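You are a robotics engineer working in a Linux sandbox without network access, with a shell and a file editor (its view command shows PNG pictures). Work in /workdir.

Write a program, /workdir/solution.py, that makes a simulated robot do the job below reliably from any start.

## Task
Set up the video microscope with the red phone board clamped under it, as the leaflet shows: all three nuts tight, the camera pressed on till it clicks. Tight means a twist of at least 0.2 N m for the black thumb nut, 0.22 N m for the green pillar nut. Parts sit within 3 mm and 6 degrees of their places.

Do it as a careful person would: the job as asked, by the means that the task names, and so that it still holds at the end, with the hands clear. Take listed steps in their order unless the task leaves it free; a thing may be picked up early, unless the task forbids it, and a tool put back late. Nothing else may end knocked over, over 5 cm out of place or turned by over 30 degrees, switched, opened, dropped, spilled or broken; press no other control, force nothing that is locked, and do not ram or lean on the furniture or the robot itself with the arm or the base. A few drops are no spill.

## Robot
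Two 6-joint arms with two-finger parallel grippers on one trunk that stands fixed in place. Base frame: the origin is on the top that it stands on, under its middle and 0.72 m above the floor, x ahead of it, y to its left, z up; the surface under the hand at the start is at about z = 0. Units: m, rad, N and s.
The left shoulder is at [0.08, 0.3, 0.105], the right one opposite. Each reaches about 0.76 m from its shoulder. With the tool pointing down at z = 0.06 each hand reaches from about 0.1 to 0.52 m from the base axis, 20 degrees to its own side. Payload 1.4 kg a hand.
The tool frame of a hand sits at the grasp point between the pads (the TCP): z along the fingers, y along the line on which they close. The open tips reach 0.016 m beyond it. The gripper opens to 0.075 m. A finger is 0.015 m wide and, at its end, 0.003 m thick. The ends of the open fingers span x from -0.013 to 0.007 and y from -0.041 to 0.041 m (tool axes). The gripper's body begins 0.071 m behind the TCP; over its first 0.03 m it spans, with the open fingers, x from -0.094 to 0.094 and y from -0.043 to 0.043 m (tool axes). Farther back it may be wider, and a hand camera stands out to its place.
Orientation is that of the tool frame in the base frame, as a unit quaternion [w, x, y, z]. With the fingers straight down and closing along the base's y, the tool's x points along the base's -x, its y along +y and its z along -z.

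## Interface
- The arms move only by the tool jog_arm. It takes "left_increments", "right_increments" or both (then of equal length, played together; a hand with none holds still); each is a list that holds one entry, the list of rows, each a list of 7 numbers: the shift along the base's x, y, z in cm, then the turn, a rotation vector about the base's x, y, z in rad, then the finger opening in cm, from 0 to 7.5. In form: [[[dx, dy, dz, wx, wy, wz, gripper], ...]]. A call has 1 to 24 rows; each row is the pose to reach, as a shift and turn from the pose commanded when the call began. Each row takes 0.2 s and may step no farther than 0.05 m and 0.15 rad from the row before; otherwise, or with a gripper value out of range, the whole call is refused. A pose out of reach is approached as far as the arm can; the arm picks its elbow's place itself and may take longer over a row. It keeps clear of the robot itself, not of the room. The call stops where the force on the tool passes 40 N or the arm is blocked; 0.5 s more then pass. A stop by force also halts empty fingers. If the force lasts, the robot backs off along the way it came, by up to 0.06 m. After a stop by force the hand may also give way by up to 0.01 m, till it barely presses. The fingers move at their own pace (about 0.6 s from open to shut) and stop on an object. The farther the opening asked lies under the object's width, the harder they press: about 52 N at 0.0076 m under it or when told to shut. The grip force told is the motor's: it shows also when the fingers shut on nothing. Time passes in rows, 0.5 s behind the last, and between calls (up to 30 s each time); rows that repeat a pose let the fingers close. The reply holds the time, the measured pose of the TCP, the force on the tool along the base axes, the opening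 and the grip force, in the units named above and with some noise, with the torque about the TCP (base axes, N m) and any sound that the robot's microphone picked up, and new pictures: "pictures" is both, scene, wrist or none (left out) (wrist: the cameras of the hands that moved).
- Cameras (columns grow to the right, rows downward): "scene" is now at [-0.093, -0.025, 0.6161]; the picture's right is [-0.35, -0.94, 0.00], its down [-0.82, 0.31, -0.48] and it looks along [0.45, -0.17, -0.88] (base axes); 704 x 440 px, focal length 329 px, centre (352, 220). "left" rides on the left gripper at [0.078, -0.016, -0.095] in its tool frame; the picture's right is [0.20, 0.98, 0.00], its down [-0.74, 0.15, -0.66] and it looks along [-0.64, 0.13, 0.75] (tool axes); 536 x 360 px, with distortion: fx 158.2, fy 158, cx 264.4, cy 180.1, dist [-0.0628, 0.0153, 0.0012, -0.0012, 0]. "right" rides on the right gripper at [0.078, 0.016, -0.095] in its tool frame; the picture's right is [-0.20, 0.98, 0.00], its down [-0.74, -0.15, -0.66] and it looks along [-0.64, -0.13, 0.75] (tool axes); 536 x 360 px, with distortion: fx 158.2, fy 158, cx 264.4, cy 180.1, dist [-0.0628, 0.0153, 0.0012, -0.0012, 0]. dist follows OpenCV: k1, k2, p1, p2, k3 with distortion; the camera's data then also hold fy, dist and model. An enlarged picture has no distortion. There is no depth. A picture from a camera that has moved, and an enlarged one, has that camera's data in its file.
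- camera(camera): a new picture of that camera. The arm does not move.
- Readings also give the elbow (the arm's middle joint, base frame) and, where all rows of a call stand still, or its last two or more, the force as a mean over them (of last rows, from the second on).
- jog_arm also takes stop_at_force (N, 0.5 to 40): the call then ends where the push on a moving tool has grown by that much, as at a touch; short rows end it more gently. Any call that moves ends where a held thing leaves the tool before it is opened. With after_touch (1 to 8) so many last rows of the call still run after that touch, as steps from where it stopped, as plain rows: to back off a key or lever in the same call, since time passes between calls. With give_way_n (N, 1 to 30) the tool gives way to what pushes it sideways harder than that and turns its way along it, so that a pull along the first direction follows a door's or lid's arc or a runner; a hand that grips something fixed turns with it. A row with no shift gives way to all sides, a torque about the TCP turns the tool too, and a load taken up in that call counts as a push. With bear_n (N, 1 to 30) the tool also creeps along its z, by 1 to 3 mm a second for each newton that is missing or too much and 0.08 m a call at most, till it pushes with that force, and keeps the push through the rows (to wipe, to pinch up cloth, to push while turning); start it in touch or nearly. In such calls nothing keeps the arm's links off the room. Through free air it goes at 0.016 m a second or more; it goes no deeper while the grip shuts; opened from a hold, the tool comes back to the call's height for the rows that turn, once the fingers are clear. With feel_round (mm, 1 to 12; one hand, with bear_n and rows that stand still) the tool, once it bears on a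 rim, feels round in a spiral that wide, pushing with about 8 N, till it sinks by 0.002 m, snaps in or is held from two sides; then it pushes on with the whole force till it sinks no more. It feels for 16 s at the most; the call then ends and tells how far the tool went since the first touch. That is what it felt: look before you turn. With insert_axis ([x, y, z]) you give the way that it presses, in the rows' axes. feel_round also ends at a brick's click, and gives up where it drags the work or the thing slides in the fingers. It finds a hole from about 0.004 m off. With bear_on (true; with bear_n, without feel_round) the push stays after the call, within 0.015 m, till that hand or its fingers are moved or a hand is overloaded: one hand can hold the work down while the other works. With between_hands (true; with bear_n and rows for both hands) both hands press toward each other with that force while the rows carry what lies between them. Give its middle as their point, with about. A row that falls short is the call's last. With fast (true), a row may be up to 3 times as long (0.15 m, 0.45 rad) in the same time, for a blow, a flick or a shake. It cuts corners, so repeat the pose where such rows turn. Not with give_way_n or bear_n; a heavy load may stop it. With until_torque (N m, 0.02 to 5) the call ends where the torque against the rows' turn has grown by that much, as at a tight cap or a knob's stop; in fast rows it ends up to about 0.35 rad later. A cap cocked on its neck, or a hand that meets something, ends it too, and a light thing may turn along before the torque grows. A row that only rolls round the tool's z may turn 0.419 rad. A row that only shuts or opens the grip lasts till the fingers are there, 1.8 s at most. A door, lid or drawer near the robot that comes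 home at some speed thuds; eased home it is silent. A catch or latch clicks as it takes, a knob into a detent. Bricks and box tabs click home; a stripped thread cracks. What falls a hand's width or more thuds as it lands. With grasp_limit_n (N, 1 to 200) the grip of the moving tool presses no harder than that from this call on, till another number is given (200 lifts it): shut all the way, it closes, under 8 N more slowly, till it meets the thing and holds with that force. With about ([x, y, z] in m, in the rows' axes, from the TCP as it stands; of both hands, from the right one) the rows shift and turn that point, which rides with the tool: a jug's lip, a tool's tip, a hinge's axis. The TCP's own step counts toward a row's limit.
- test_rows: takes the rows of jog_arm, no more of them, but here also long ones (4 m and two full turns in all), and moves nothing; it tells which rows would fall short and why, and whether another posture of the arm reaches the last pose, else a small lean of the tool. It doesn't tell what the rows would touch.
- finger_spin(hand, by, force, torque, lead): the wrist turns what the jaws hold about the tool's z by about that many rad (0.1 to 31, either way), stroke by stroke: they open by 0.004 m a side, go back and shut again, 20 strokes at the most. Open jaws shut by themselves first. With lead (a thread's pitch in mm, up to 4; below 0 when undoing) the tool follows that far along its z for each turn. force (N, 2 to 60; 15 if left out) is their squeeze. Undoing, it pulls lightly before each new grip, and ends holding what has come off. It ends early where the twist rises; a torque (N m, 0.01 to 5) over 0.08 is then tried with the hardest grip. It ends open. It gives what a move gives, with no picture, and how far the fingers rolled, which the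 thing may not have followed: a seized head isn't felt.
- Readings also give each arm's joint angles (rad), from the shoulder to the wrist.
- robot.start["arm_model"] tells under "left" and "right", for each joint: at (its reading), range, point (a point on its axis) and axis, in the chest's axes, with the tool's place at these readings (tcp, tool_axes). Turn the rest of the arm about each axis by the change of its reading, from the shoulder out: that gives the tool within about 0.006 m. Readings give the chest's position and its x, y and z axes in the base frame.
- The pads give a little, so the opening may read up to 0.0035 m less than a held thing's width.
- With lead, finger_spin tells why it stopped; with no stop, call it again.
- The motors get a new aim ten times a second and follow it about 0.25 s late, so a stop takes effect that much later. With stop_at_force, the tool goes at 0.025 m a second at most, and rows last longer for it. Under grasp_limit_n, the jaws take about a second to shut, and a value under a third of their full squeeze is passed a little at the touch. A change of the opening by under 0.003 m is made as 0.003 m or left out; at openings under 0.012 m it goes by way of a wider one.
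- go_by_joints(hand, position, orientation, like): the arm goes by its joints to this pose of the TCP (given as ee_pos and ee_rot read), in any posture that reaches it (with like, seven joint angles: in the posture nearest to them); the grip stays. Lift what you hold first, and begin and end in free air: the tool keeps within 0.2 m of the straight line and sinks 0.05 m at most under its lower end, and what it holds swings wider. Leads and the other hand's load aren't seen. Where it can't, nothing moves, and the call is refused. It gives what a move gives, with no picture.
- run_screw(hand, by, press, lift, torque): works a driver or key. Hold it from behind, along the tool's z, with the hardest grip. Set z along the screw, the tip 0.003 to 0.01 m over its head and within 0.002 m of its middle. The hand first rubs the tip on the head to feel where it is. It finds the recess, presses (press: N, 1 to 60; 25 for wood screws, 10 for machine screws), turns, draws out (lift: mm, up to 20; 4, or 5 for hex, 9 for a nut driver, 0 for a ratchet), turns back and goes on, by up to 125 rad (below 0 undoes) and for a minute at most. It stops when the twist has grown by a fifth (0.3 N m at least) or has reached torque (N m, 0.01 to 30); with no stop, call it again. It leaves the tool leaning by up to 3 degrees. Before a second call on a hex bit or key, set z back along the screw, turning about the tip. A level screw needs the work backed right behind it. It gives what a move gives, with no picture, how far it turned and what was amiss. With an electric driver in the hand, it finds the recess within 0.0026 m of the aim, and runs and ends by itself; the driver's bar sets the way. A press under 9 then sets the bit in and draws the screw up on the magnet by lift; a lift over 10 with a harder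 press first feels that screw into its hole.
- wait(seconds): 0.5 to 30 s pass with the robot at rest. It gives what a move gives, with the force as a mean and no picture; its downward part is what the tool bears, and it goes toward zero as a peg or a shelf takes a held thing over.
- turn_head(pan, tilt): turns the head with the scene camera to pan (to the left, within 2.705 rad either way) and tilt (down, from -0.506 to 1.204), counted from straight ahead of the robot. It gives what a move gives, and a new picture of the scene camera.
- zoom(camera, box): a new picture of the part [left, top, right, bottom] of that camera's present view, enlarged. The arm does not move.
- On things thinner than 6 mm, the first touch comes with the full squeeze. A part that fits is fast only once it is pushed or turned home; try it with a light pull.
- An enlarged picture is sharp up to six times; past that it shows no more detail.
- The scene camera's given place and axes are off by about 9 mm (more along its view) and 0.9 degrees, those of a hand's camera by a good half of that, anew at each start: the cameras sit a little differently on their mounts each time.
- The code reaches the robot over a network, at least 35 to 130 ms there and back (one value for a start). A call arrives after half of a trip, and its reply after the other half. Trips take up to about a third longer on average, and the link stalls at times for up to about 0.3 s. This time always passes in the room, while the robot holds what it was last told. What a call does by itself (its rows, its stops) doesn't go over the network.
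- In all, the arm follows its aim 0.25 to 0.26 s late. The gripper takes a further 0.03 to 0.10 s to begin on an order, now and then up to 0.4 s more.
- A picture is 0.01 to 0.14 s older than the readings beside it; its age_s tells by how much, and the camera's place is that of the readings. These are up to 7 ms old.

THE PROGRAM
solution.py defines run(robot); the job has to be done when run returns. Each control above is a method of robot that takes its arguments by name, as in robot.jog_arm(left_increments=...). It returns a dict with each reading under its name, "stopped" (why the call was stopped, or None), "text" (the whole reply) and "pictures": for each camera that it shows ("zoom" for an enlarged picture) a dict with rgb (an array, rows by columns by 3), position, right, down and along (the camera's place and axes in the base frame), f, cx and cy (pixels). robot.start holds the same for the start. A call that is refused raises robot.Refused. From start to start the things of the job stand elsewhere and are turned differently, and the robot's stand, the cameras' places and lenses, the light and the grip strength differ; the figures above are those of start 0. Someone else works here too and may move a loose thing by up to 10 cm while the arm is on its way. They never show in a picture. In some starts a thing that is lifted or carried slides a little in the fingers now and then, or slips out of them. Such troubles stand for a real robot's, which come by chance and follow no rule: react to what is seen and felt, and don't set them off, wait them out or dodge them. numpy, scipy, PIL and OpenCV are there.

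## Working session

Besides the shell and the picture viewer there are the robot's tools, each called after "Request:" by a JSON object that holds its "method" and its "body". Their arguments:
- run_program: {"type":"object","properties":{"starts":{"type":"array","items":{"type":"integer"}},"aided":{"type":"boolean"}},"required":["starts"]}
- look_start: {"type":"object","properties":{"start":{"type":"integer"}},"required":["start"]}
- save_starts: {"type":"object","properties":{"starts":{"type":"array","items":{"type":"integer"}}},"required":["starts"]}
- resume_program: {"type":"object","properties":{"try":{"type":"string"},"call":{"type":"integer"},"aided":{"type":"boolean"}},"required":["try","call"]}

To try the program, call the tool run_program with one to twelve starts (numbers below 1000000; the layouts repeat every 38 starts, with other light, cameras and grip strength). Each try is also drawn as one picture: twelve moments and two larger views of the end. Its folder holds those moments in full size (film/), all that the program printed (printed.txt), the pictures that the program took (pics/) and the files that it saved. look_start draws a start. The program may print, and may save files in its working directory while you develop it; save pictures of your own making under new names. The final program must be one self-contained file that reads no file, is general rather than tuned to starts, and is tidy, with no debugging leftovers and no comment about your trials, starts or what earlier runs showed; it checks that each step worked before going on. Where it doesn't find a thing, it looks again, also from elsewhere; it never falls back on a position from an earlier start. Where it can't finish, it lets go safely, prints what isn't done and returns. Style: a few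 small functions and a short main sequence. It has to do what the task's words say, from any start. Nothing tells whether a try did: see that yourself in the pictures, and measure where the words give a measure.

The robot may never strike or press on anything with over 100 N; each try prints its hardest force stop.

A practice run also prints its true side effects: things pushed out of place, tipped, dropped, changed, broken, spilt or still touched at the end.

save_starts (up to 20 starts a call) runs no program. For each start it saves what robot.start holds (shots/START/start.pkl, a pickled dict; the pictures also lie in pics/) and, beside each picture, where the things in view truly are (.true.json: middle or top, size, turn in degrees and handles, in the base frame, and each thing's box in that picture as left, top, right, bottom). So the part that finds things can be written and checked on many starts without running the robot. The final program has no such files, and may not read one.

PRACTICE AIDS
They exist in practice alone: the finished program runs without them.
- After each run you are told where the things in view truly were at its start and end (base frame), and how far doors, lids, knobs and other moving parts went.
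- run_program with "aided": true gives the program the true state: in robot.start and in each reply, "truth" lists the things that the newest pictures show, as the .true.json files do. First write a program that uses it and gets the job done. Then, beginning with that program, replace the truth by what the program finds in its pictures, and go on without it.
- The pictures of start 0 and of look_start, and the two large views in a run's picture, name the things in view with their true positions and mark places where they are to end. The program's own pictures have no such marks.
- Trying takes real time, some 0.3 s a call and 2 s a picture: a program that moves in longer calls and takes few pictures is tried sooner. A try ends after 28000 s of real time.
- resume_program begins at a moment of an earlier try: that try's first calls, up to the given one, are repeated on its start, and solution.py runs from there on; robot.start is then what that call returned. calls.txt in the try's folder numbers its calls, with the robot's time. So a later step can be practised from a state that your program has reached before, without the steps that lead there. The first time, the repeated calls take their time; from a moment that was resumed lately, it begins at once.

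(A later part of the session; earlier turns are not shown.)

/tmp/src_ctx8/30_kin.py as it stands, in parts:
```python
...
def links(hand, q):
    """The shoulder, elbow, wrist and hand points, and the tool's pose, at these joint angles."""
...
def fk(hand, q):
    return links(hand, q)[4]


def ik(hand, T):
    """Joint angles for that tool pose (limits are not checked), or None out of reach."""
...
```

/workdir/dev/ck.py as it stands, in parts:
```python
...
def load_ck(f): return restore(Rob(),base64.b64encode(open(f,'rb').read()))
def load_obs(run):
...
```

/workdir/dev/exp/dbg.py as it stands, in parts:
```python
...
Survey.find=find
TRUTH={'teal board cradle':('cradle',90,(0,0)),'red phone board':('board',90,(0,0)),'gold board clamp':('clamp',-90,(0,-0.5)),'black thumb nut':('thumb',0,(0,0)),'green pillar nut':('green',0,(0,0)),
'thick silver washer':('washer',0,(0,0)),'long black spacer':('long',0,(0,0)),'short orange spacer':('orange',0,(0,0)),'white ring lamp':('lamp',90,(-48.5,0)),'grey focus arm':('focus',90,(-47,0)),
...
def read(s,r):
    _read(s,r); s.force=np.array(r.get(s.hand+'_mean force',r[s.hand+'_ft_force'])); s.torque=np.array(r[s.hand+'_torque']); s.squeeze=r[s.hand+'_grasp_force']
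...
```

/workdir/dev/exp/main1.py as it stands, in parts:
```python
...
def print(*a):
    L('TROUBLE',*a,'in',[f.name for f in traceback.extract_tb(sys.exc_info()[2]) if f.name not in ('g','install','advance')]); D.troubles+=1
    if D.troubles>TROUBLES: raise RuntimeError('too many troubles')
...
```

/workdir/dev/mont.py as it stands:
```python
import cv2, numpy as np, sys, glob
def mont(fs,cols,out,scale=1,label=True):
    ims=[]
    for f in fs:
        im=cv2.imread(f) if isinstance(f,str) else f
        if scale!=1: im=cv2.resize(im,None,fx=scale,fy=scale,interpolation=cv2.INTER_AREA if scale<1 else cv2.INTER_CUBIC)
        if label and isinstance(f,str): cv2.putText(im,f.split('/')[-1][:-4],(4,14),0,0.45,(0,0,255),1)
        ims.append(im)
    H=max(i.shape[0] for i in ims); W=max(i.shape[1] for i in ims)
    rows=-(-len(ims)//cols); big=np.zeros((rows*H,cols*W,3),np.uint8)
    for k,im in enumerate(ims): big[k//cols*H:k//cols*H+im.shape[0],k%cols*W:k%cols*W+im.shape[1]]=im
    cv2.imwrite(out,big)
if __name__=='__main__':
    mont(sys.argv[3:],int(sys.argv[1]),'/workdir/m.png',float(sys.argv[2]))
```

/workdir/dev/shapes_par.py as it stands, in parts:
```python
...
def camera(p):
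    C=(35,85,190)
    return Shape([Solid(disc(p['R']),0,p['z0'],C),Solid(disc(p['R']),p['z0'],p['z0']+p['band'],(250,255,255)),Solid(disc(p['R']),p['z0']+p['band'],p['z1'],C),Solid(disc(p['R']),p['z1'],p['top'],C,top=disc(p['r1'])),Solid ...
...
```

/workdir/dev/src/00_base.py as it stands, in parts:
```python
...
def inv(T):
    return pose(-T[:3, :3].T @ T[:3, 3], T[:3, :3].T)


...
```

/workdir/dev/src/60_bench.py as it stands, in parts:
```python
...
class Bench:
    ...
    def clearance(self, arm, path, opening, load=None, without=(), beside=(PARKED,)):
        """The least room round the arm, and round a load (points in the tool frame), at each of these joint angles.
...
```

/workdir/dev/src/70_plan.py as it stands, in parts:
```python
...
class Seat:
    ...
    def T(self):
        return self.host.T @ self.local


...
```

View /workdir/m.png

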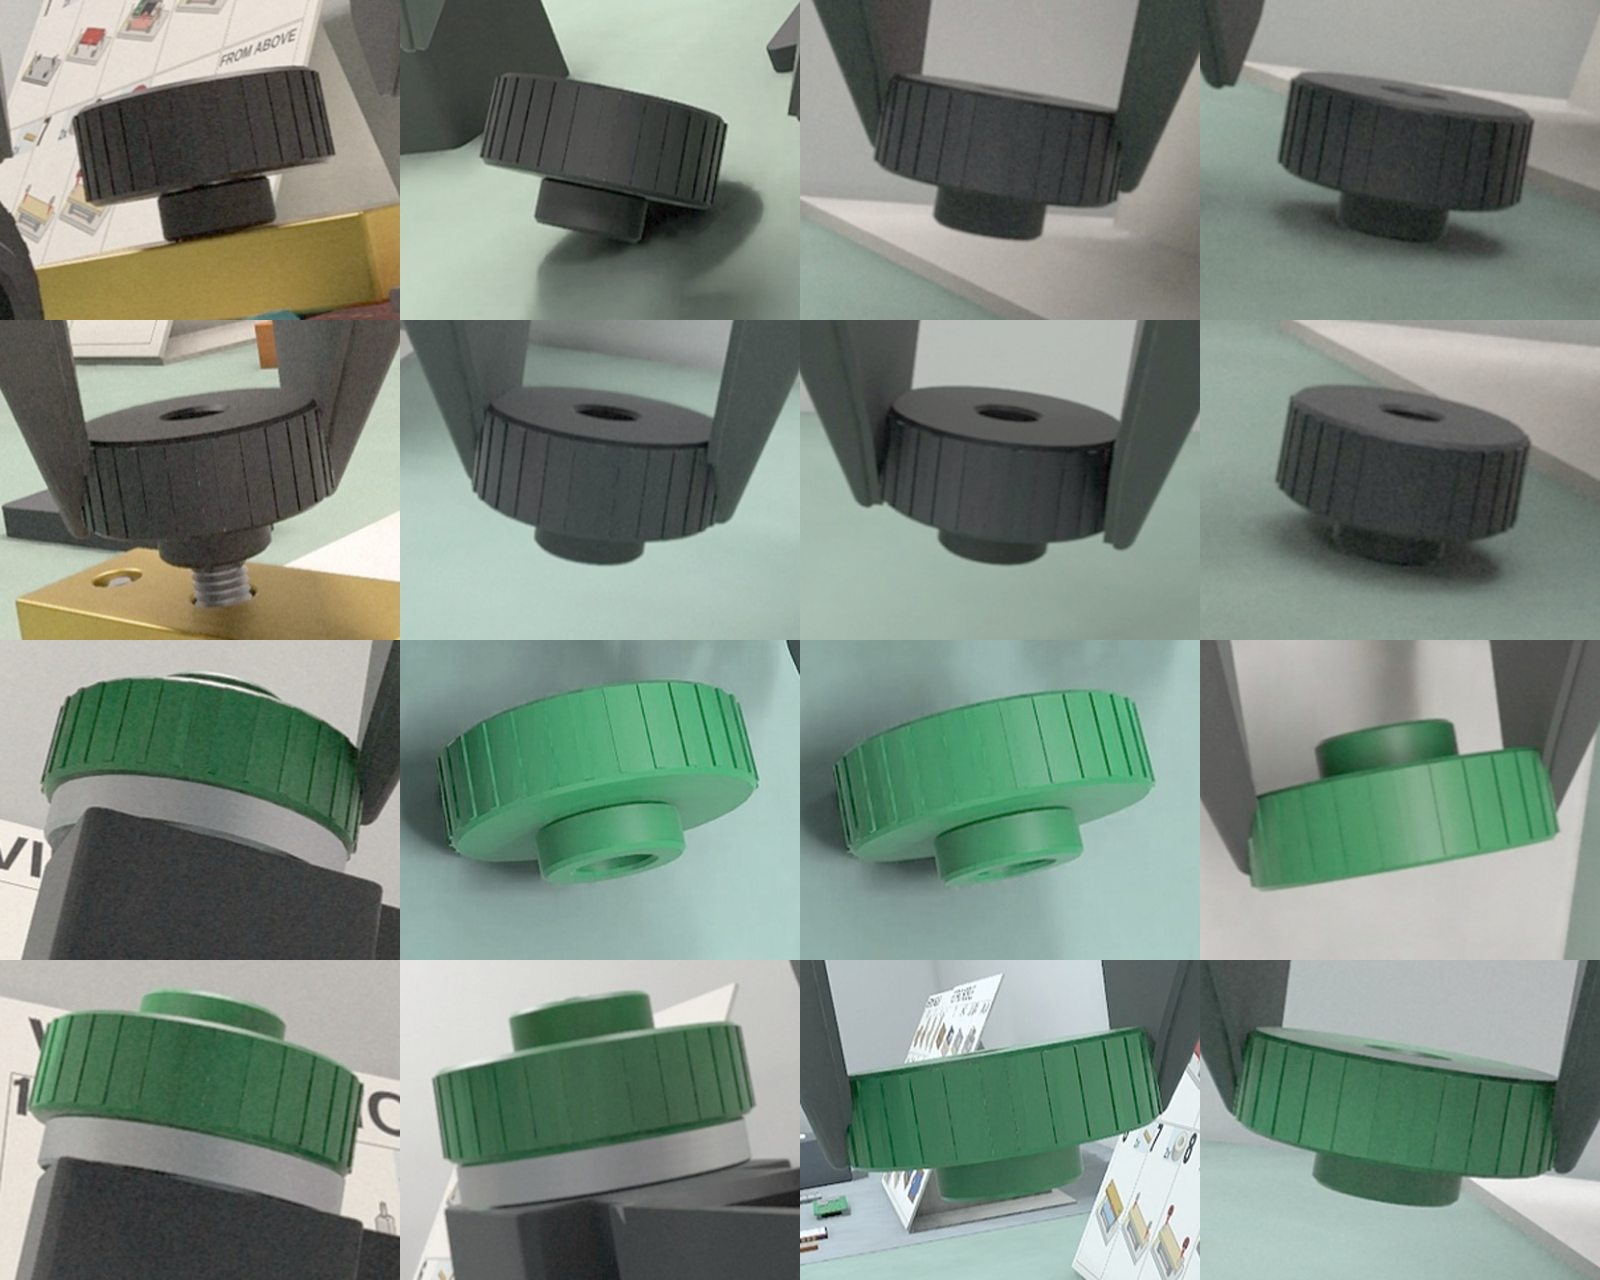

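```bash
cd /workdir; for r in runs/040_start* runs/041_start*; do echo "--- $r"; awk '/===== red phone/{p=1} /===== left gold/{p=0} p' $r/dbg.txt | grep -E "=====|RESULT|TAMP|WIGG|in hand|TROUB|slide:" | sed -E 's/^\[([0-9]+) [0-9]+s\] +/\1 /; s/red phone board//; s/level.*F/F/; s/drop 0 sweep 0//; s/aim.*F/F/; s/ from.*//; s/board //; s/ T  w.*//' | cut -c1-90 | head -14; done 2>&1 | head -130
```

```text
--- runs/040_start12
107 =====  left pinch 0 tilt 0  cost 0.9 
119 in hand (-0.1 -0.1 0.3 | 0.2 -0.7 -0.2)
130 WIGGLE ros (-0.6 -1.5 0.6 | -0.4 -0.2 0.3) F [ 1.4 -0.6  1.7]
136 RESULT  True (0.1 -0.1 0.3 | 0.4 0.3 0.4) TRUE [21. 24.]
--- runs/040_start15
85 =====  left pinch 0 tilt 0  cost 0.9 
98 in hand (1.0 -0.0 0.1 | 0.4 -0.1 0.1)
109 WIGGLE ros (-0.2 -0.9 1.1 | -0.3 -0.2 -0.1) F [ 0.3 -1.6  1.1]
115 RESULT  True (-0.8 0.1 0.5 | 0.3 -0.1 0.8) TRUE [21. 24.]
122 TAMP ros (-0.2 -0.2 -0.7 | -0.2 0.0 0.5) F [-0.3  0.2  0.9]
127 RESULT  True (-0.0 0.0 -0.1 | -0.1 0.2 0.4) TRUE [21. 24.]
--- runs/040_start16
82 =====  left pinch 0 tilt 10  cost 1.0 
96 in hand (0.4 0.0 0.3 | 0.2 -0.3 0.1)
107 WIGGLE ros (-0.3 -0.3 0.5 | 0.0 -0.1 0.3) F [-0.8  0.1  0.4]
113 RESULT  True (0.0 -0.5 0.1 | 0.1 0.4 0.2) TRUE [21. 24.]
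--- runs/040_start2
90 =====  right pinch 0 tilt -10s14  cost 3.5 
101 TROUBLE the fingers did not shut on the ; trying again in ['fetch', 'take_hold']
102 =====  left pinch 0 tilt 10s-14  cost 3.9 
109 TROUBLE the  is not where it was; trying again in ['fetch']
112 TROUBLE no hand can take the  as it lies
--- runs/040_start3
83 =====  left pinch 0 tilt 10  cost 1.0 
96 in hand (-0.7 -0.2 0.7 | 1.0 -0.0 -0.2)
107 WIGGLE ros (-0.4 -1.1 0.4 | -0.1 -0.1 0.2) F [-0.3  1.5  0.2]
113 RESULT  True (0.1 -0.7 0.0 | 0.1 0.1 0.3) TRUE [21. 24.]
--- runs/040_start4
86 =====  right pinch 0 tilt -10s14  cost 3.5 
101 in hand (5.5 -0.1 -0.1 | -0.3 0.4 -0.2)
113 WIGGLE ros (1.0 0.7 3.1 | 0.5 -0.3 0.3) F [ 0.8 -0.6  2.1]
119 RESULT  True (0.7 -0.2 0.8 | -0.3 -1.8 0.2) TRUE [21. 26.]
126 TAMP ros (1.1 0.3 -0.7 | 0.1 -0.3 0.5) F [0.6 1.1 0.8]
131 RESULT  True (0.2 -0.1 0.4 | 0.4 0.5 0.5) TRUE [21. 24.]
--- runs/040_start6
105 =====  left pinch 0 tilt 10  cost 0.9 
118 in hand (-0.3 -0.2 -0.1 | -0.0 -0.1 -0.0)
128 WIGGLE ros (-0.1 -1.9 2.8 | -0.6 -0.3 0.1) F [ 0.8 -4.1  3.9]
134 RESULT  True (0.7 -0.4 1.1 | -0.5 -0.7 1.4) TRUE [21. 27.]
141 TAMP ros (0.2 -0.6 0.8 | -0.2 -0.4 0.2) F [-0.1 -1.7  3.9]
146 RESULT  True (0.7 -0.4 1.4 | -0.6 -0.8 1.4) TRUE [21. 27.]
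151 TAMP ros (0.7 -0.3 1.0 | -0.1 -0.1 0.5) F [ 0.2 -1.1  3.3]
156 RESULT  True (0.7 -0.4 1.3 | -0.7 -0.9 1.4) TRUE [21. 27.]
161 TAMP ros (0.5 -0.6 1.1 | -0.5 -0.5 0.2) F [-0.5  1.4  2.7]
166 RESULT  True (0.7 -0.4 1.3 | -0.7 -0.9 1.4) TRUE [21. 27.]
171 TAMP ros (0.2 -0.6 1.0 | -0.2 -0.5 0.1) F [-0.1  0.1  2.1]
176 RESULT  True (0.7 -0.4 1.3 | -0.7 -0.9 1.4) TRUE [21. 27.]
--- runs/040_start9
116 =====  left pinch 0 tilt 10  cost 0.9 
128 in hand (0.3 -0.2 0.8 | 0.2 -0.1 -0.2)
139 WIGGLE ros (0.6 -0.2 1.1 | -0.3 -0.0 0.3) F [ 0.5 -0.7  1.4]
145 RESULT  True (-0.4 0.1 0.1 | 0.4 -0.6 -0.4) TRUE [21. 24.]
--- runs/041_start0
94 =====  left pinch 0 tilt 10  cost 0.9 
107 in hand (-0.5 -0.2 0.5 | -0.2 0.1 0.1)
125 WIGGLE ros (0.3 -1.2 1.5 | -0.4 -0.2 0.2) F [ 0.1 -0.6 -0.4]
136 RESULT  False (0.7 -2.0 1.1 | -0.8 -1.1 0.6) TRUE [21. 26.]
147 TAMP ros (0.6 -1.5 1.0 | -0.7 -0.5 0.4) F [ 0.3 -1.6  2.4]
157 RESULT  False (0.7 -1.8 0.9 | -1.4 -0.8 0.3) TRUE [21. 26.]
165 TAMP hop (0.8 -4.6 1.3 | -1.1 -0.3 0.1) F [ 2.  -1.   3.2]
175 RESULT  False (0.3 -2.0 1.1 | -0.7 -1.1 0.8) TRUE [21. 26.]
175 TROUBLE the  does not sit right; trying again in ['deliver']
181 RESULT  False (0.2 -2.0 1.2 | -0.7 -1.1 0.8) TRUE [21. 26.]
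181 =====  right pinch 0 tilt 10  cost 1.8 
192 in hand (0.3 0.2 0.2 | -0.0 0.0 0.3)
209 WIGGLE ros (0.6 0.8 0.5 | 0.3 -0.1 0.0) F [ 0.1 -0.5  2.3]
216 RESULT  True (0.3 0.5 -0.1 | 0.3 -0.8 0.0) TRUE [21. 24.]
--- runs/041_start1
111 =====  right pinch 0 tilt 0  cost 0.9 
125 in hand (-0.7 0.2 -0.7 | 0.1 -0.4 -0.1)
143 WIGGLE ros (3.0 0.5 2.0 | -0.3 -0.7 0.6) F [-0.9 -0.8  4.1]
154 RESULT  False (4.0 0.1 0.2 | 0.3 -4.3 1.1) TRUE [21. 27.]
166 TAMP ros (3.3 0.4 -1.0 | -0.2 -0.6 0.3) F [ 0.1 -0.5  2.8]
176 RESULT  False (4.7 1.0 1.3 | 0.3 -3.9 1.4) TRUE [21. 27.]
186 TAMP hop (3.9 0.4 1.5 | 0.1 -1.1 0.2) F [0.5 0.9 5.3]
196 RESULT  False (4.8 0.9 1.3 | 0.1 -3.9 1.3) TRUE [21. 27.]
196 TROUBLE the  does not sit right; trying again in ['deliver']
202 RESULT  False (4.8 0.8 1.2 | 0.1 -4.0 1.4) TRUE [21. 27.]
202 TROUBLE no hand can take the  as it lies
--- runs/041_start10
97 =====  right pinch 0 tilt 10  cost 0.9 
112 in hand (0.2 0.2 1.1 | 0.3 -0.3 0.2)
131 WIGGLE ros (0.1 -0.4 -0.6 | 0.2 0.0 -0.0) F [-0.9  0.5  1.5]
138 RESULT  True (-0.2 -0.2 -0.2 | 0.2 -0.4 -0.1) TRUE [21. 24.]
--- runs/041_start15
95 =====  left pinch 0 tilt 0  cost 0.9 
107 in hand (0.0 -0.2 -0.4 | 0.2 0.1 0.0)
124 WIGGLE ros (0.3 -0.3 2.3 | -0.3 -0.1 0.2) F [-0.3  0.8  1.4]
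131 RESULT  True (0.2 0.0 -0.1 | 0.4 -0.6 -0.3) TRUE [21. 24.]
--- runs/041_start5
221 =====  right pinch 0 tilt 0  cost 0.8 
235 in hand (0.1 0.2 -0.1 | 0.2 -0.3 0.0)
253 WIGGLE ros (0.3 0.6 0.1 | 0.3 0.2 0.0) F [-1.2 -0.1  2.1]
261 TROUBLE The right arm was held up: a pose was out of reach in ['swing', 'swing', 'send
263 TROUBLE The right arm was held up: a pose was out of reach in ['swing', 'swing', 'send
265 TROUBLE The right arm was held up: a pose was out of reach in ['swing', 'swing', 'send
265 TROUBLE the right arm does not get through; trying again in ['deliver', 'check', 'chec
270 TROUBLE The right arm was held up: a pose was out of reach in ['swing', 'swing', 'send
272 TROUBLE The right arm was held up: a pose was out of reach in ['swing', 'swing', 'send
274 TROUBLE The right arm was held up: a pose was out of reach in ['swing', 'swing', 'send
274 TROUBLE the right arm does not get through; trying again in ['recover', 'check', 'chec
279 TROUBLE The right arm was held up: a pose was out of reach in ['swing', 'swing', 'send
281 TROUBLE The right arm was held up: a pose was out of reach in ['swing', 'swing', 'send
283 TROUBLE The right arm was held up: a pose was out of reach in ['swing', 'swing', 'send
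--- runs/041_start7
91 =====  right pinch 0 tilt 0  cost 0.9 
103 in hand (0.4 0.2 0.8 | 0.0 -0.5 -0.1)
121 WIGGLE ros (0.3 0.3 0.6 | -0.1 -0.0 0.2) F [-1.3 -0.2  1.6]
128 RESULT  True (0.4 -0.1 -0.4 | -0.6 -0.6 -0.5) TRUE [21. 24.]
--- runs/041_start8
92 =====  left pinch 0 tilt 20  cost 1.0 
104 in hand (-0.2 -0.2 0.8 | -0.2 -0.1 0.1)
122 WIGGLE ros (1.0 -1.0 1.4 | -0.5 -0.2 0.3) F [ 1.6 -2.3  2.7]
133 RESULT  False (0.0 -0.3 1.2 | -0.7 -0.6 -0.3) TRUE [21. 25.]
143 TAMP ros (0.5 -1.1 0.6 | -0.4 -0.2 0.3) F [ 1.9 -0.8  0.6]
149 RESULT  True (0.3 -0.2 -0.0 | 0.4 -0.8 0.1) TRUE [21. 24.]
--- runs/041_start9
110 =====  left pinch 0 tilt 10  cost 0.9 
123 in hand (-0.3 -0.2 -0.1 | 0.2 -0.0 0.1)
140 WIGGLE ros (0.5 -0.6 1.4 | -0.8 0.0 0.1) F [-0.5  0.3  0.1]
147 RESULT  True (0.3 -0.2 0.7 | -0.1 -0.8 0.3) TRUE [21. 25.]
```

```bash
cd /workdir; grep -h "out of reach" runs/041_start5/dbg.txt | grep TEXT | head -2 | cut -c1-520; grep -h "TEXT" runs/04[01]_start*/dbg.txt | grep -o "row [0-9]*: [^;)]*" | sed 's/row [0-9]*: //' | sort | uniq -c; echo; for r in runs/036_start* runs/040_start* runs/041_start*; do grep -H "slipped" $r/dbg.txt | grep -v screw_down | sed -E 's/runs.//; s/.dbg.txt//; s/TROUBLE the//; s/slipped out of the fingers; trying again in//' | cut -c1-130; done | grep -v "zoom lens"; echo; grep -h "FAR" runs/041_start{0,8,9}/dbg.txt | grep monitor | head -8
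```

```text
[75 130s] TEXT jog_arm ['right hand out of reach, approached as far as the arm can: row 1 (row 1: the arm would meet the other arm; short by 0.01 m and 0.0 rad)']
[178 303s] TEXT jog_arm ['left hand out of reach, approached as far as the arm can: row 2 (row 2: the arm would meet the other arm; short by 0.007 m and 0.0 rad)']
      1 joint 4 at its end (1 is at the shoulder
      3 the arm can't take that pose from this posture
     20 the arm would meet the other arm

036_start0:[861 1329s]  focus arm  ['deliver', 'carry', 'travel', 'swing', 'swing', 'send']
040_start12:[696 1400s]  washer  ['deliver', 'carry', 'travel', 'swing', 'swing', 'send']
040_start6:[220 391s]  right gold clamp  ['lift', 'lift', 'line', 'send']
041_start7:[2740 7506s]  green nut  ['deliver', 'enter', 'glide', 'send', 'send']
041_start9:[70 134s]  teal cradle  ['deliver', 'carry', 'travel', 'swing', 'swing', 'send', 'send']
041_start9:[507 1028s]  ring lamp  ['deliver', 'lift', 'lift', 'line', 'send', 'send']
041_start9:[527 1068s]  ring lamp  ['deliver', 'lift', 'lift', 'line', 'send', 'send']

[1125 2148s] FAR #702 l monitor 0.54/255 -> 0.70/254 (20.1 -15.0 9.2 | -3.7 -1.6 -3.3)
[1300 2414s] FAR #650 l monitor 0.29/89 -> 0.64/216 (20.0 -44.3 29.9 | -4.4 -0.6 -4.0)
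[1302 2418s] FAR #651 l monitor 0.39/228 -> 0.80/121 (-21.0 14.3 -25.8 | 3.2 1.4 3.8)
[1352 2514s] FAR #686 r monitor 0.60/425 -> 0.86/452 (2.8 -1.0 -3.4 | -0.1 -2.9 0.7)
[1353 2514s] FAR #688 s monitor 0.57/351 -> 0.92/347 (-3.6 -0.3 2.6 | -1.8 3.4 -1.6)
[989 1888s] FAR #596 l monitor 0.48/280 -> 0.67/265 (4.3 15.9 4.9 | -1.1 -1.5 -3.3)
```

```bash
cd /workdir; f(){ awk -F'[][ ]' '$2>='$2' && $2<='$3 runs/041_start$1/dbg.txt | cut -c1-170 | sed -E 's/ px.mm//; s/^\[([0-9]+) [0-9]+s\]/\1/; s/ sd \([^)]*\)//'; }; grep -n "===== ring lamp" runs/041_start9/dbg.txt | cut -c1-120; a=$(grep "===== ring lamp" runs/041_start9/dbg.txt | head -1 | sed -E 's/^\[([0-9]+).*/\1/'); f 9 $a $((a+45)) | grep -v "find merit" | head -40
```

```text
549:[495 1000s] ===== ring lamp right pinch 0 tilt 30 drop 48 sweep 0 cost 1.8  from [ 468. -166.   -0.] cpu 1
563:[516 1041s] ===== ring lamp right pinch 3 tilt 30 drop 0 sweep 0 cost 1.8  from [ 467. -164.   -0.] cpu 1
576:[531 1072s] ===== ring lamp right pinch 3 tilt 45 drop 0 sweep 0 cost 2.0  from [ 463. -164.   -0.] cpu 1
495 RESULT long spacer True (0.2 0.1 0.1 | -0.3 0.6 -0.1) TRUE [16. 71.]
495 CHECKPOINT 7 495
495 ===== ring lamp right pinch 0 tilt 30 drop 48 sweep 0 cost 1.8  from [ 468. -166.   -0.] cpu 1
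498   grip (43,) width 42.9 squeeze 0.0
501 see#313 r ring lamp: ok sc 0.99 n 605 moved (-2.2 0.4 -3.9 | -0.2 0.4 0.2) 2.3
502   settle r 1 calls, miss (0.9 0.7 -0.2 | -0.1 -0.1 0.6) F [0.7 0.  0.4] sag 
503 see#314 r ring lamp: ok sc 0.94 n 604 moved (0.6 0.3 0.3 | 0.0 -0.3 -0.0) 2.5
504   settle r 1 calls, miss (0.8 0.1 0.0 | 0.2 -0.3 0.7) F [-1.1 -0.1  0.8] sag 
505   grip (0, 200) width 29.3 squeeze 57.7
506 TEXT jog_arm ['stopped in row 4 (right hand): the held thing left the tool; the commanded pose is now the measured one']
507 TROUBLE the ring lamp slipped out of the fingers; trying again in ['deliver', 'lift', 'lift', 'line', 'send', 'send']
508   grip (43,) width 42.9 squeeze 0.0
509 SEARCH ring lamp
516 FOUND ring lamp [ 467. -164.   -0.] up 1.00 views 2
516 ===== ring lamp right pinch 3 tilt 30 drop 0 sweep 0 cost 1.8  from [ 467. -164.   -0.] cpu 1
518   grip (71,) width 71.1 squeeze 0.2
520 see#315 r ring lamp: ok sc 1.00 n 695 moved (-2.9 -0.9 -4.2 | -0.2 0.3 0.1) 3.0
521   settle r 1 calls, miss (-0.5 -0.5 -0.5 | 0.0 0.2 0.0) F [ 0.9  0.7 -1.1] sag 
522 see#316 r ring lamp: ok sc 0.99 n 679 moved (0.5 -1.1 0.0 | -0.0 -0.1 -0.2) 3.2
524   settle r 2 calls, miss (0.3 0.1 0.3 | 0.2 -0.0 0.1) F [-0.3 -0.4 -0.2] sag [-1. -2. -0. -0. -3.  2.]
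525   grip (0, 200) width 57.0 squeeze 57.9
526 TEXT jog_arm ['stopped in row 5 (right hand): the held thing left the tool; the commanded pose is now the measured one']
527 TROUBLE the ring lamp slipped out of the fingers; trying again in ['deliver', 'lift', 'lift', 'line', 'send', 'send']
528   grip (71,) width 70.8 squeeze 0.1
529 SEARCH ring lamp
531 FOUND ring lamp [ 463. -164.   -0.] up 1.00 views 1
531 ===== ring lamp right pinch 3 tilt 45 drop 0 sweep 0 cost 2.0  from [ 463. -164.   -0.] cpu 1
533 see#317 r ring lamp: ok sc 0.99 n 649 moved (-0.5 -2.0 -2.1 | -0.0 0.4 -0.2) 3.8
534   settle r 1 calls, miss (-0.5 0.0 0.1 | -0.1 0.0 -0.0) F [ 0.7 -0.1  0.5] sag 
535 see#318 r ring lamp: ok sc 0.92 n 622 moved (-0.0 1.1 -0.0 | -0.1 -0.1 0.2) 4.1
537   settle r 2 calls, miss (0.9 -0.4 0.4 | 0.2 -0.2 -0.2) F [ 0.2 -0.2 -0.2] sag [-1.  1. -3. -2. -3.  2.]
538   grip (0, 200) width 57.0 squeeze 57.9
540 see#319 r ring lamp: ok sc 0.89 n 510 moved (-0.7 0.3 0.1 | -0.1 0.0 0.4) 4.5
```

```bash
cd /workdir; ls runs/041_start5 | grep -v "^s[0-9]\|^ck_"; sed -n '74,76p' runs/041_start5/calls.txt | cut -c1-300; grep -H "meet the other" runs/04*/dbg.txt | sed -E 's/runs.//; s/.dbg.txt//; s/TEXT.*\[.(left|right)/\1/; s/hand out.*can: //; s/\(row.*short by//' | cut -c1-80; f(){ awk -F'[][ ]' '$2>='$2' && $2<='$3 runs/041_start$1/dbg.txt | cut -c1-170 | sed -E 's/ px.mm//; s/^\[([0-9]+) [0-9]+s\]/\1/; s/ sd \([^)]*\)//'; }; f 5 56 82 | grep -v see#; ls runs/041_start5/film
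```

```text
calls.txt
dbg.txt
film
film.png
obs.pkl
pics
printed.txt
solution.py
views.pkl
74 129.5 s zoom
75 130.4 s jog_arm
76 132.0 s wait
041_start5:[75 130s] right row 1  0.01 m and 0.0 rad)']
041_start5:[178 303s] left row 2  0.007 m and 0.0 rad)']
041_start5:[260 423s] right row 2  0.016 m and 0.07 rad)']
041_start5:[262 426s] right row 1  0.004 m and 0.017 rad)']
041_start5:[264 429s] right row 1  0.004 m and 0.017 rad)']
041_start5:[269 433s] right row 1  0.004 m and 0.017 rad)']
041_start5:[271 437s] right row 1  0.006 m and 0.035 rad)']
041_start5:[273 440s] right row 1  0.004 m and 0.017 rad)']
041_start5:[278 443s] right row 1  0.005 m and 0.017 rad)']
041_start5:[280 446s] right row 1  0.004 m and 0.017 rad)']
041_start5:[282 450s] right row 1  0.005 m and 0.0 rad)']
041_start5:[288 454s] right row 1  0.006 m and 0.017 rad)']
041_start5:[290 457s] right row 1  0.007 m and 0.035 rad)']
041_start5:[292 461s] right row 1  0.004 m and 0.017 rad)']
041_start5:[294 464s] left row 1  0.007 m and 0.035 rad)']
041_start5:[296 466s] left row 1  0.007 m and 0.035 rad)']
041_start5:[298 469s] left row 1  0.007 m and 0.035 rad)']
041_start5:[300 473s] right row 2  0.008 m and 0.087 rad)']
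041_start5:[302 477s] right row 1  0.006 m and 0.017 rad)']
041_start5:[304 480s] right row 1  0.004 m and 0.017 rad)']
57   grip (69,) width 69.1 squeeze 0.2
60   settle r 1 calls, miss (-0.3 -0.4 -0.8 | -0.2 0.1 -0.0) F [-0.7  0.4 -0.9] sag 
62   settle r 1 calls, miss (0.3 -0.1 -0.6 | -0.3 0.1 -0.1) F [-0.4  0.4 -0.2] sag 
63   grip (0, 9) width 53.9 squeeze 12.2
66 in hand (-0.9 -0.0 1.4 | -0.1 -1.8 -0.1)
68 attend 349 mm 23 deg
73 FAR #45 s teal cradle 0.29/127 -> 0.97/88 (2.6 7.0 0.3 | 1.4 -0.4 -0.4)
75 TEXT jog_arm ['right hand out of reach, approached as far as the arm can: row 1 (row 1: the arm would meet the other arm; short by 0.01 m and 0.0 rad)']
76 TROUBLE a pose was out of reach; trying again in ['deliver', 'carry', 'settle', 'settle', 'glide', 'send', 'send']
79 in hand (-0.9 -0.1 1.5 | -0.0 -1.8 -0.1)
00_0s.png
01_14s.png
02_48s.png
03_76s.png
04_103s.png
05_138s.png
06_166s.png
07_209s.png
08_270s.png
09_344s.png
10_405s.png
11_482s.png
```

```bash
cd /workdir; python3 dev/mont.py 3 0.7 runs/041_start5/film/{05_138s,09_344s,11_482s}.png; cat > /tmp/a.py <<'E'
exec(open('/workdir/dev/ck.py').read())
obs=load_obs('runs/041_start5')
b,stand,parts=load_ck(sorted(__import__('glob').glob('runs/041_start5/ck_0_*'))[0])
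print(stand.T[:3,3])
for lo,hi in ((36,47),(len(obs)-6,len(obs))):
  q={}
  for o in obs:
    if lo<=o['n']<=hi or hi==len(obs):
        for a in b.arms:
            if o['cam']==a.hand: q[a.hand]=ik(a.hand,o['C']@inv(a.camera.local))
  for h in q: print(h,q[h],[p.round() for p in links(h,q[h])[:4]],fk(h,q[h])[:3,3].round())
  for a in b.arms: print(a.hand,b.clearance(a,[q[a.hand]],60,without=b.things,beside=[q[a.other.hand]]))
E
OMP_NUM_THREADS=1 python3 /tmp/a.py
```

```text
[ 181.33 -173.4     0.  ]
right [ 0.99 -0.22  2.25  1.13  0.02 -0.61] [array([  71., -283.,  105.]), array([  40., -331.,  363.]), array([ 174., -125.,  309.]), array([ 173., -126.,  235.])] [ 176. -174.   70.]
left [-0.88 -0.15  2.    0.9   0.58  0.68] [array([ 73., 285., 105.]), array([ 48., 314., 366.]), array([209., 120., 357.]), array([227.,  98., 288.])] [192.  33. 133.]
left [40.]
right [40.]
left [-0.9  -0.07  1.85  1.15  0.8   0.67] [array([ 72., 284., 105.]), array([ 61., 299., 368.]), array([217., 101., 376.]), array([226.,  89., 304.])] [145.  32. 163.]
right [ 0.96 -0.28  2.25  1.13 -0.   -0.63] [array([  71., -284.,  105.]), array([  30., -344.,  359.]), array([ 172., -139.,  319.]), array([ 174., -136.,  245.])] [ 179. -173.   77.]
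left [40.]
right [40.]
```

View /workdir/m.png

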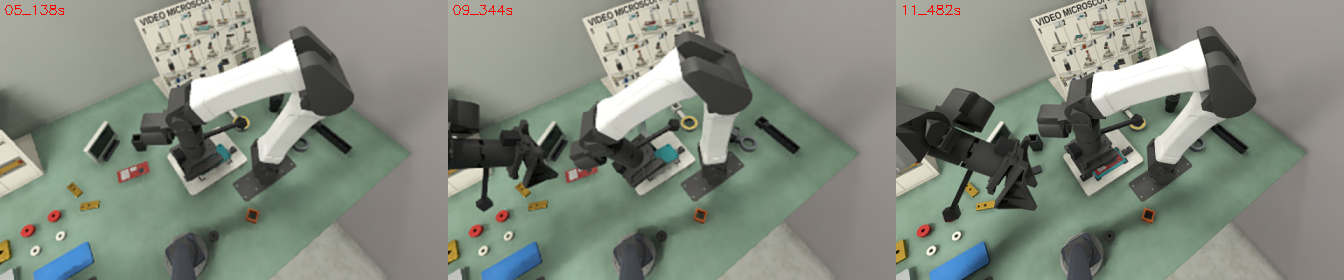

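```bash
cd /workdir; for r in runs/040_start* runs/041_start*; do awk -v r=${r#runs/} '/=====/{p=$0; b=""} /see#/{s=$0} /settle/{t=$0} /grip \(0/{g=$0} /did not shut|not where it was/{ print r,p; print "    ",s; if ($0~/shut/) print "    ",t,g }' $r/dbg.txt; done | sed -E 's/ px.mm//; s/\[([0-9]+) [0-9]+s\]/\1/g; s/ sd \([^)]*\)//; s/drop.*cost/c/; s/ cpu.*//; s/=====//; s/_start/_/; s/ +/ /g; s/squeeze.*//; s/sag.*grip/grip/' | grep -v "^041_7 [12][0-9][0-9][0-9]" | cut -c1-150 | awk '/^04/{k=$1 $3 $4; n[k]++; p=(n[k]<=2)} p' | grep -v "^--" | head -120 | awk '/^04/{skip=($0~/041_(1|10|15|7) .*(nut|lens)/)} !skip'
```

```text
040_15 1260 long spacer left pinch 0 tilt 20 c 0.6 STOPOVER [150. -50.] from [548. 116. 0.]
 1265 see#168 l long spacer: NO sc 0.00 n 249 moved (-0.3 0.3 -0.4 | 0.0 0.1 0.0) 3.6
040_15 1268 long spacer left pinch 0 tilt 40 c 2.0 from [489. 35. 0.]
 1270 see#169 l long spacer: NO sc 0.32 n 188 moved (-0.1 -6.5 0.3 | 0.4 -0.3 -0.4) 3.5
040_2 52 teal cradle left pinch 0 tilt 20 c 0.9 from [438. 77. 0.]
 57 see#35 l teal cradle: ok sc 0.97 n 327 moved (-1.5 -11.3 5.6 | 0.9 0.6 -0.4) 2.6
040_2 90 red phone board right pinch 0 tilt -10s14 c 3.5 from [342. 79. 8.]
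 99 see#55 r red phone board: ok sc 0.93 n 422 moved (-1.0 1.5 0.8 | -0.2 -0.1 0.2) 2.9
 100 settle r 1 calls, miss (0.2 0.6 0.4 | 0.1 0.0 0.1) F [ 0.5 -1.8 0.5] grip (0, 200) width 0.0 
040_2 102 red phone board left pinch 0 tilt 10s-14 c 3.9 from [341. 82. 8.]
 109 see#56 l red phone board: NO sc 0.32 n 475 moved (8.5 -5.0 5.8 | -0.8 -1.1 -0.8) 3.1
040_2 284 monitor right pinch 2 tilt 55 c 1.0 STOPOVER [160.1 -20. ] from [531. 106. 4.]
 290 see#128 r monitor: ok sc 0.72 n 222 moved (14.8 0.1 -0.0 | -0.3 -1.1 1.7) 2.3
040_2 290 monitor left pinch 2 tilt 60 c 1.5 STOPOVER [160.1 -20. ] from [543. 104. 4.]
 296 see#129 l monitor: ok sc 0.76 n 225 moved (-6.5 -18.7 7.3 | 0.3 1.3 -3.5) 1.9
040_2 296 monitor right pinch 0 tilt 60 c 1.2 STOPOVER [160.1 -20. ] from [541. 85. 4.]
 300 see#130 r monitor: NO sc 0.39 n 144 moved (1.4 3.2 1.9 | 0.1 -0.3 -2.9) 2.1
040_2 330 right thumb nut left pinch 0 tilt 40 c 1.3 from [593. 138. 0.]
 335 see#136 l right thumb nut: ok sc 0.88 n 106 moved (2.8 -22.1 4.1 | 0.0 0.5 -6.5) 5.6
040_2 863 monitor left pinch 1 tilt 70 c 1.1 from [160. -20. 0.]
 868 see#355 l monitor: NO sc 0.00 n 0 moved (3.5 4.3 -7.2 | 1.0 0.7 5.1) 2.3
040_3 113 left gold clamp left pinch 1 tilt -10 c 1.7 from [165. 43. -0.]
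 117 see#76 l left gold clamp: NO sc 0.02 n 158 moved (-0.3 0.2 -0.2 | 0.0 0.0 -0.5) 5.5
040_4 203 left thumb nut left pinch 0 tilt 30 c 1.1 from [399. 250. -0.]
 207 see#139 l left thumb nut: NO sc 0.10 n 115 moved (6.7 -3.4 6.6 | -0.5 -1.5 -2.3) 5.9
040_4 831 monitor left pinch 1 tilt 70 c 1.1 from [162. -17. 0.]
 836 see#419 l monitor: ok sc 0.65 n 175 moved (1.9 10.8 -1.9 | 0.2 0.9 -1.0) 2.5
040_4 836 monitor left pinch 4 tilt 60 c 1.1 from [166. -5. 0.]
 840 see#421 l monitor: ok sc 0.48 n 182 moved (-0.1 1.1 0.1 | 0.1 -0.1 -0.9) 2.4
 842 settle l 2 calls, miss (0.5 0.4 0.1 | 0.1 0.0 0.2) F [ 0.5 -0.2 0.3] grip (0, 200) width 0.0 
040_6 797 green nut right pinch 0 tilt 40 c 1.8 from [ 433. -232. 0.]
 801 see#362 r green nut: NO sc 0.00 n 0 moved (0.0 0.0 0.0 | 0.0 0.0 0.0) 5.5
040_6 809 green nut right pinch 0 tilt 40 c 2.1 from [ 434. -231. 0.]
 811 see#363 r green nut: NO sc 0.00 n 0 moved (0.0 0.0 0.0 | 0.0 0.0 0.0) 5.4
040_9 52 teal cradle left pinch 0 tilt 20 c 0.8 from [473. -7. 0.]
 58 see#37 l teal cradle: NO sc 0.01 n 324 moved (-1.5 -1.0 -0.1 | -0.0 0.1 -0.6) 2.8
041_0 1119 monitor left pinch 4 tilt 55 c 1.1 from [531. 137. 4.]
 1125 see#702 l monitor: ok sc 0.70 n 254 moved (20.1 -15.0 9.2 | -3.7 -1.6 -3.3) 2.3
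041_0 1125 monitor left pinch 0 tilt 60 c 1.2 from [545. 134. 4.]
 1129 see#704 l monitor: ok sc 0.53 n 226 moved (5.1 8.3 0.4 | 0.2 -0.2 4.6) 2.2
 1132 settle l 3 calls, miss (1.1 -6.0 15.8 | -2.7 -1.6 -1.4) F [0.5 0.3 7. ] grip (0, 200) width 0.0 
041_10 1202 monitor left pinch 4 tilt 55 c 0.9 from [163. 5. 0.]
 1210 see#750 l monitor: ok sc 0.73 n 76 moved (-9.6 -53.1 9.2 | -2.3 -0.7 -8.3) 1.9
041_10 1210 monitor right pinch 4 tilt 40 c 1.0 from [153. -28. -0.]
 1216 see#751 r monitor: NO sc 0.45 n 112 moved (-0.9 11.5 2.7 | 0.5 -2.4 -6.5) 2.1
041_15 425 monitor left pinch 3 tilt 10 c 0.3 STOPOVER [160.1 80. ] from [454. 133. 4.]
 430 see#252 l monitor: ok sc 0.91 n 246 moved (-0.1 -4.7 0.8 | -0.2 2.6 0.0) 1.9
041_15 430 monitor left pinch 5 tilt 20 c 0.5 STOPOVER [160.1 80. ] from [468. 128. 4.]
 436 see#254 l monitor: ok sc 0.47 n 98 moved (-4.6 -2.0 3.1 | -0.7 0.7 0.8) 2.2
 439 settle l 3 calls, miss (17.3 -10.6 1.8 | -1.0 -2.2 -0.2) F [ 1. -0.5 0.8] grip (0, 200) width 0.0 
041_15 770 long spacer left pinch 0 tilt 40 c 1.9 from [547. 121. -0.]
 778 see#381 l long spacer: NO sc 0.00 n 0 moved (0.0 0.0 0.0 | 0.0 0.0 0.0) 3.4
041_15 781 long spacer left pinch 0 tilt 30 c 2.7 from [551. 113. -0.]
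 785 see#383 l long spacer: ok sc 0.98 n 199 moved (0.3 -0.2 1.0 | -0.0 -0.1 -0.1) 3.5
 788 settle l 3 calls, miss (19.4 0.8 19.1 | -1.3 -3.2 0.7) F [-1.2 0.1 1.4] grip (0, 200) width 0.0 
041_8 847 washer left pinch 0 tilt 30 c 1.3 STOPOVER [250. 90.] from [600. 104. -0.]
 852 see#468 l washer: NO sc 0.00 n 0 moved (0.0 0.0 0.0 | 0.0 0.0 0.0) 6.0
041_8 910 washer left pinch 0 tilt 30 c 1.8 STOPOVER [250. 90.] from [604. 102. -0.]
 915 see#469 l washer: NO sc 0.00 n 0 moved (0.0 0.0 0.0 | 0.0 0.0 0.0) 6.1
041_8 1066 green nut right pinch 0 tilt 0 c 0.4 STOPOVER [250. 90.] from [ 423. -140. 0.]
 1071 see#514 r green nut: NO sc 0.00 n 178 moved (0.7 -0.4 0.3 | -0.0 -0.1 0.0) 5.2
041_8 1293 monitor left pinch 4 tilt 55 c 0.9 from [161. -74. 0.]
 1300 see#650 l monitor: ok sc 0.64 n 216 moved (20.0 -44.3 29.9 | -4.4 -0.6 -4.0) 2.0
041_8 1300 monitor left pinch 1 tilt 60 c 1.0 from [ 173. -101. 0.]
 1302 see#651 l monitor: ok sc 0.80 n 121 moved (-21.0 14.3 -25.8 | 3.2 1.4 3.8) 2.2
041_9 234 left thumb nut right pinch 0 tilt 0 c 1.1 from [ 54. 105. 0.]
 241 see#183 r left thumb nut: NO sc 0.01 n 123 moved (-0.6 1.7 0.8 | 0.3 0.1 0.2) 5.9
041_9 580 orange spacer right pinch 0 tilt 50s26 c 4.1 STOPOVER [240. 90.] from [591. 33. -0.]
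 588 see#346 r orange spacer: ok sc 0.95 n 173 moved (-0.8 0.8 0.7 | 0.0 -0.0 0.3) 5.9
 591 settle r 3 calls, miss (0.1 -0.8 0.9 | -0.0 -0.1 0.0) F [-0.8 -0.9 -0.5] grip (0, 200) width 37.6 
041_9 592 orange spacer right pinch 0 tilt 50s26 c 4.5 STOPOVER [240. 90.] from [590. 33. 0.]
 596 see#347 r orange spacer: NO sc 0.05 n 171 moved (4.0 1.6 9.1 | 0.5 -1.1 0.3) 5.8
041_9 984 monitor left pinch 4 tilt 55 c 1.0 from [533. 124. 4.]
 989 see#596 l monitor: ok sc 0.67 n 265 moved (4.3 15.9 4.9 | -1.1 -1.5 -3.3) 2.6
041_9 989 monitor left pinch 1 tilt 60 c 1.1 from [531. 139. 4.]
 991 see#597 l monitor: NO sc 0.33 n 213 moved (-9.1 -1.9 -5.3 | 0.0 1.0 -0.5) 2.3
```

```bash
cd /workdir; python3 dev/mont.py 3 1 runs/041_start8/s0468.jpg runs/041_start15/s0381.jpg runs/040_start6/s0362.jpg runs/041_start0/s0702.jpg runs/041_start8/s0650.jpg runs/041_start9/s0596.jpg runs/040_start2/s0128.jpg runs/040_start4/s0419.jpg runs/040_start2/s0355.jpg
```

```text
(no output)
```

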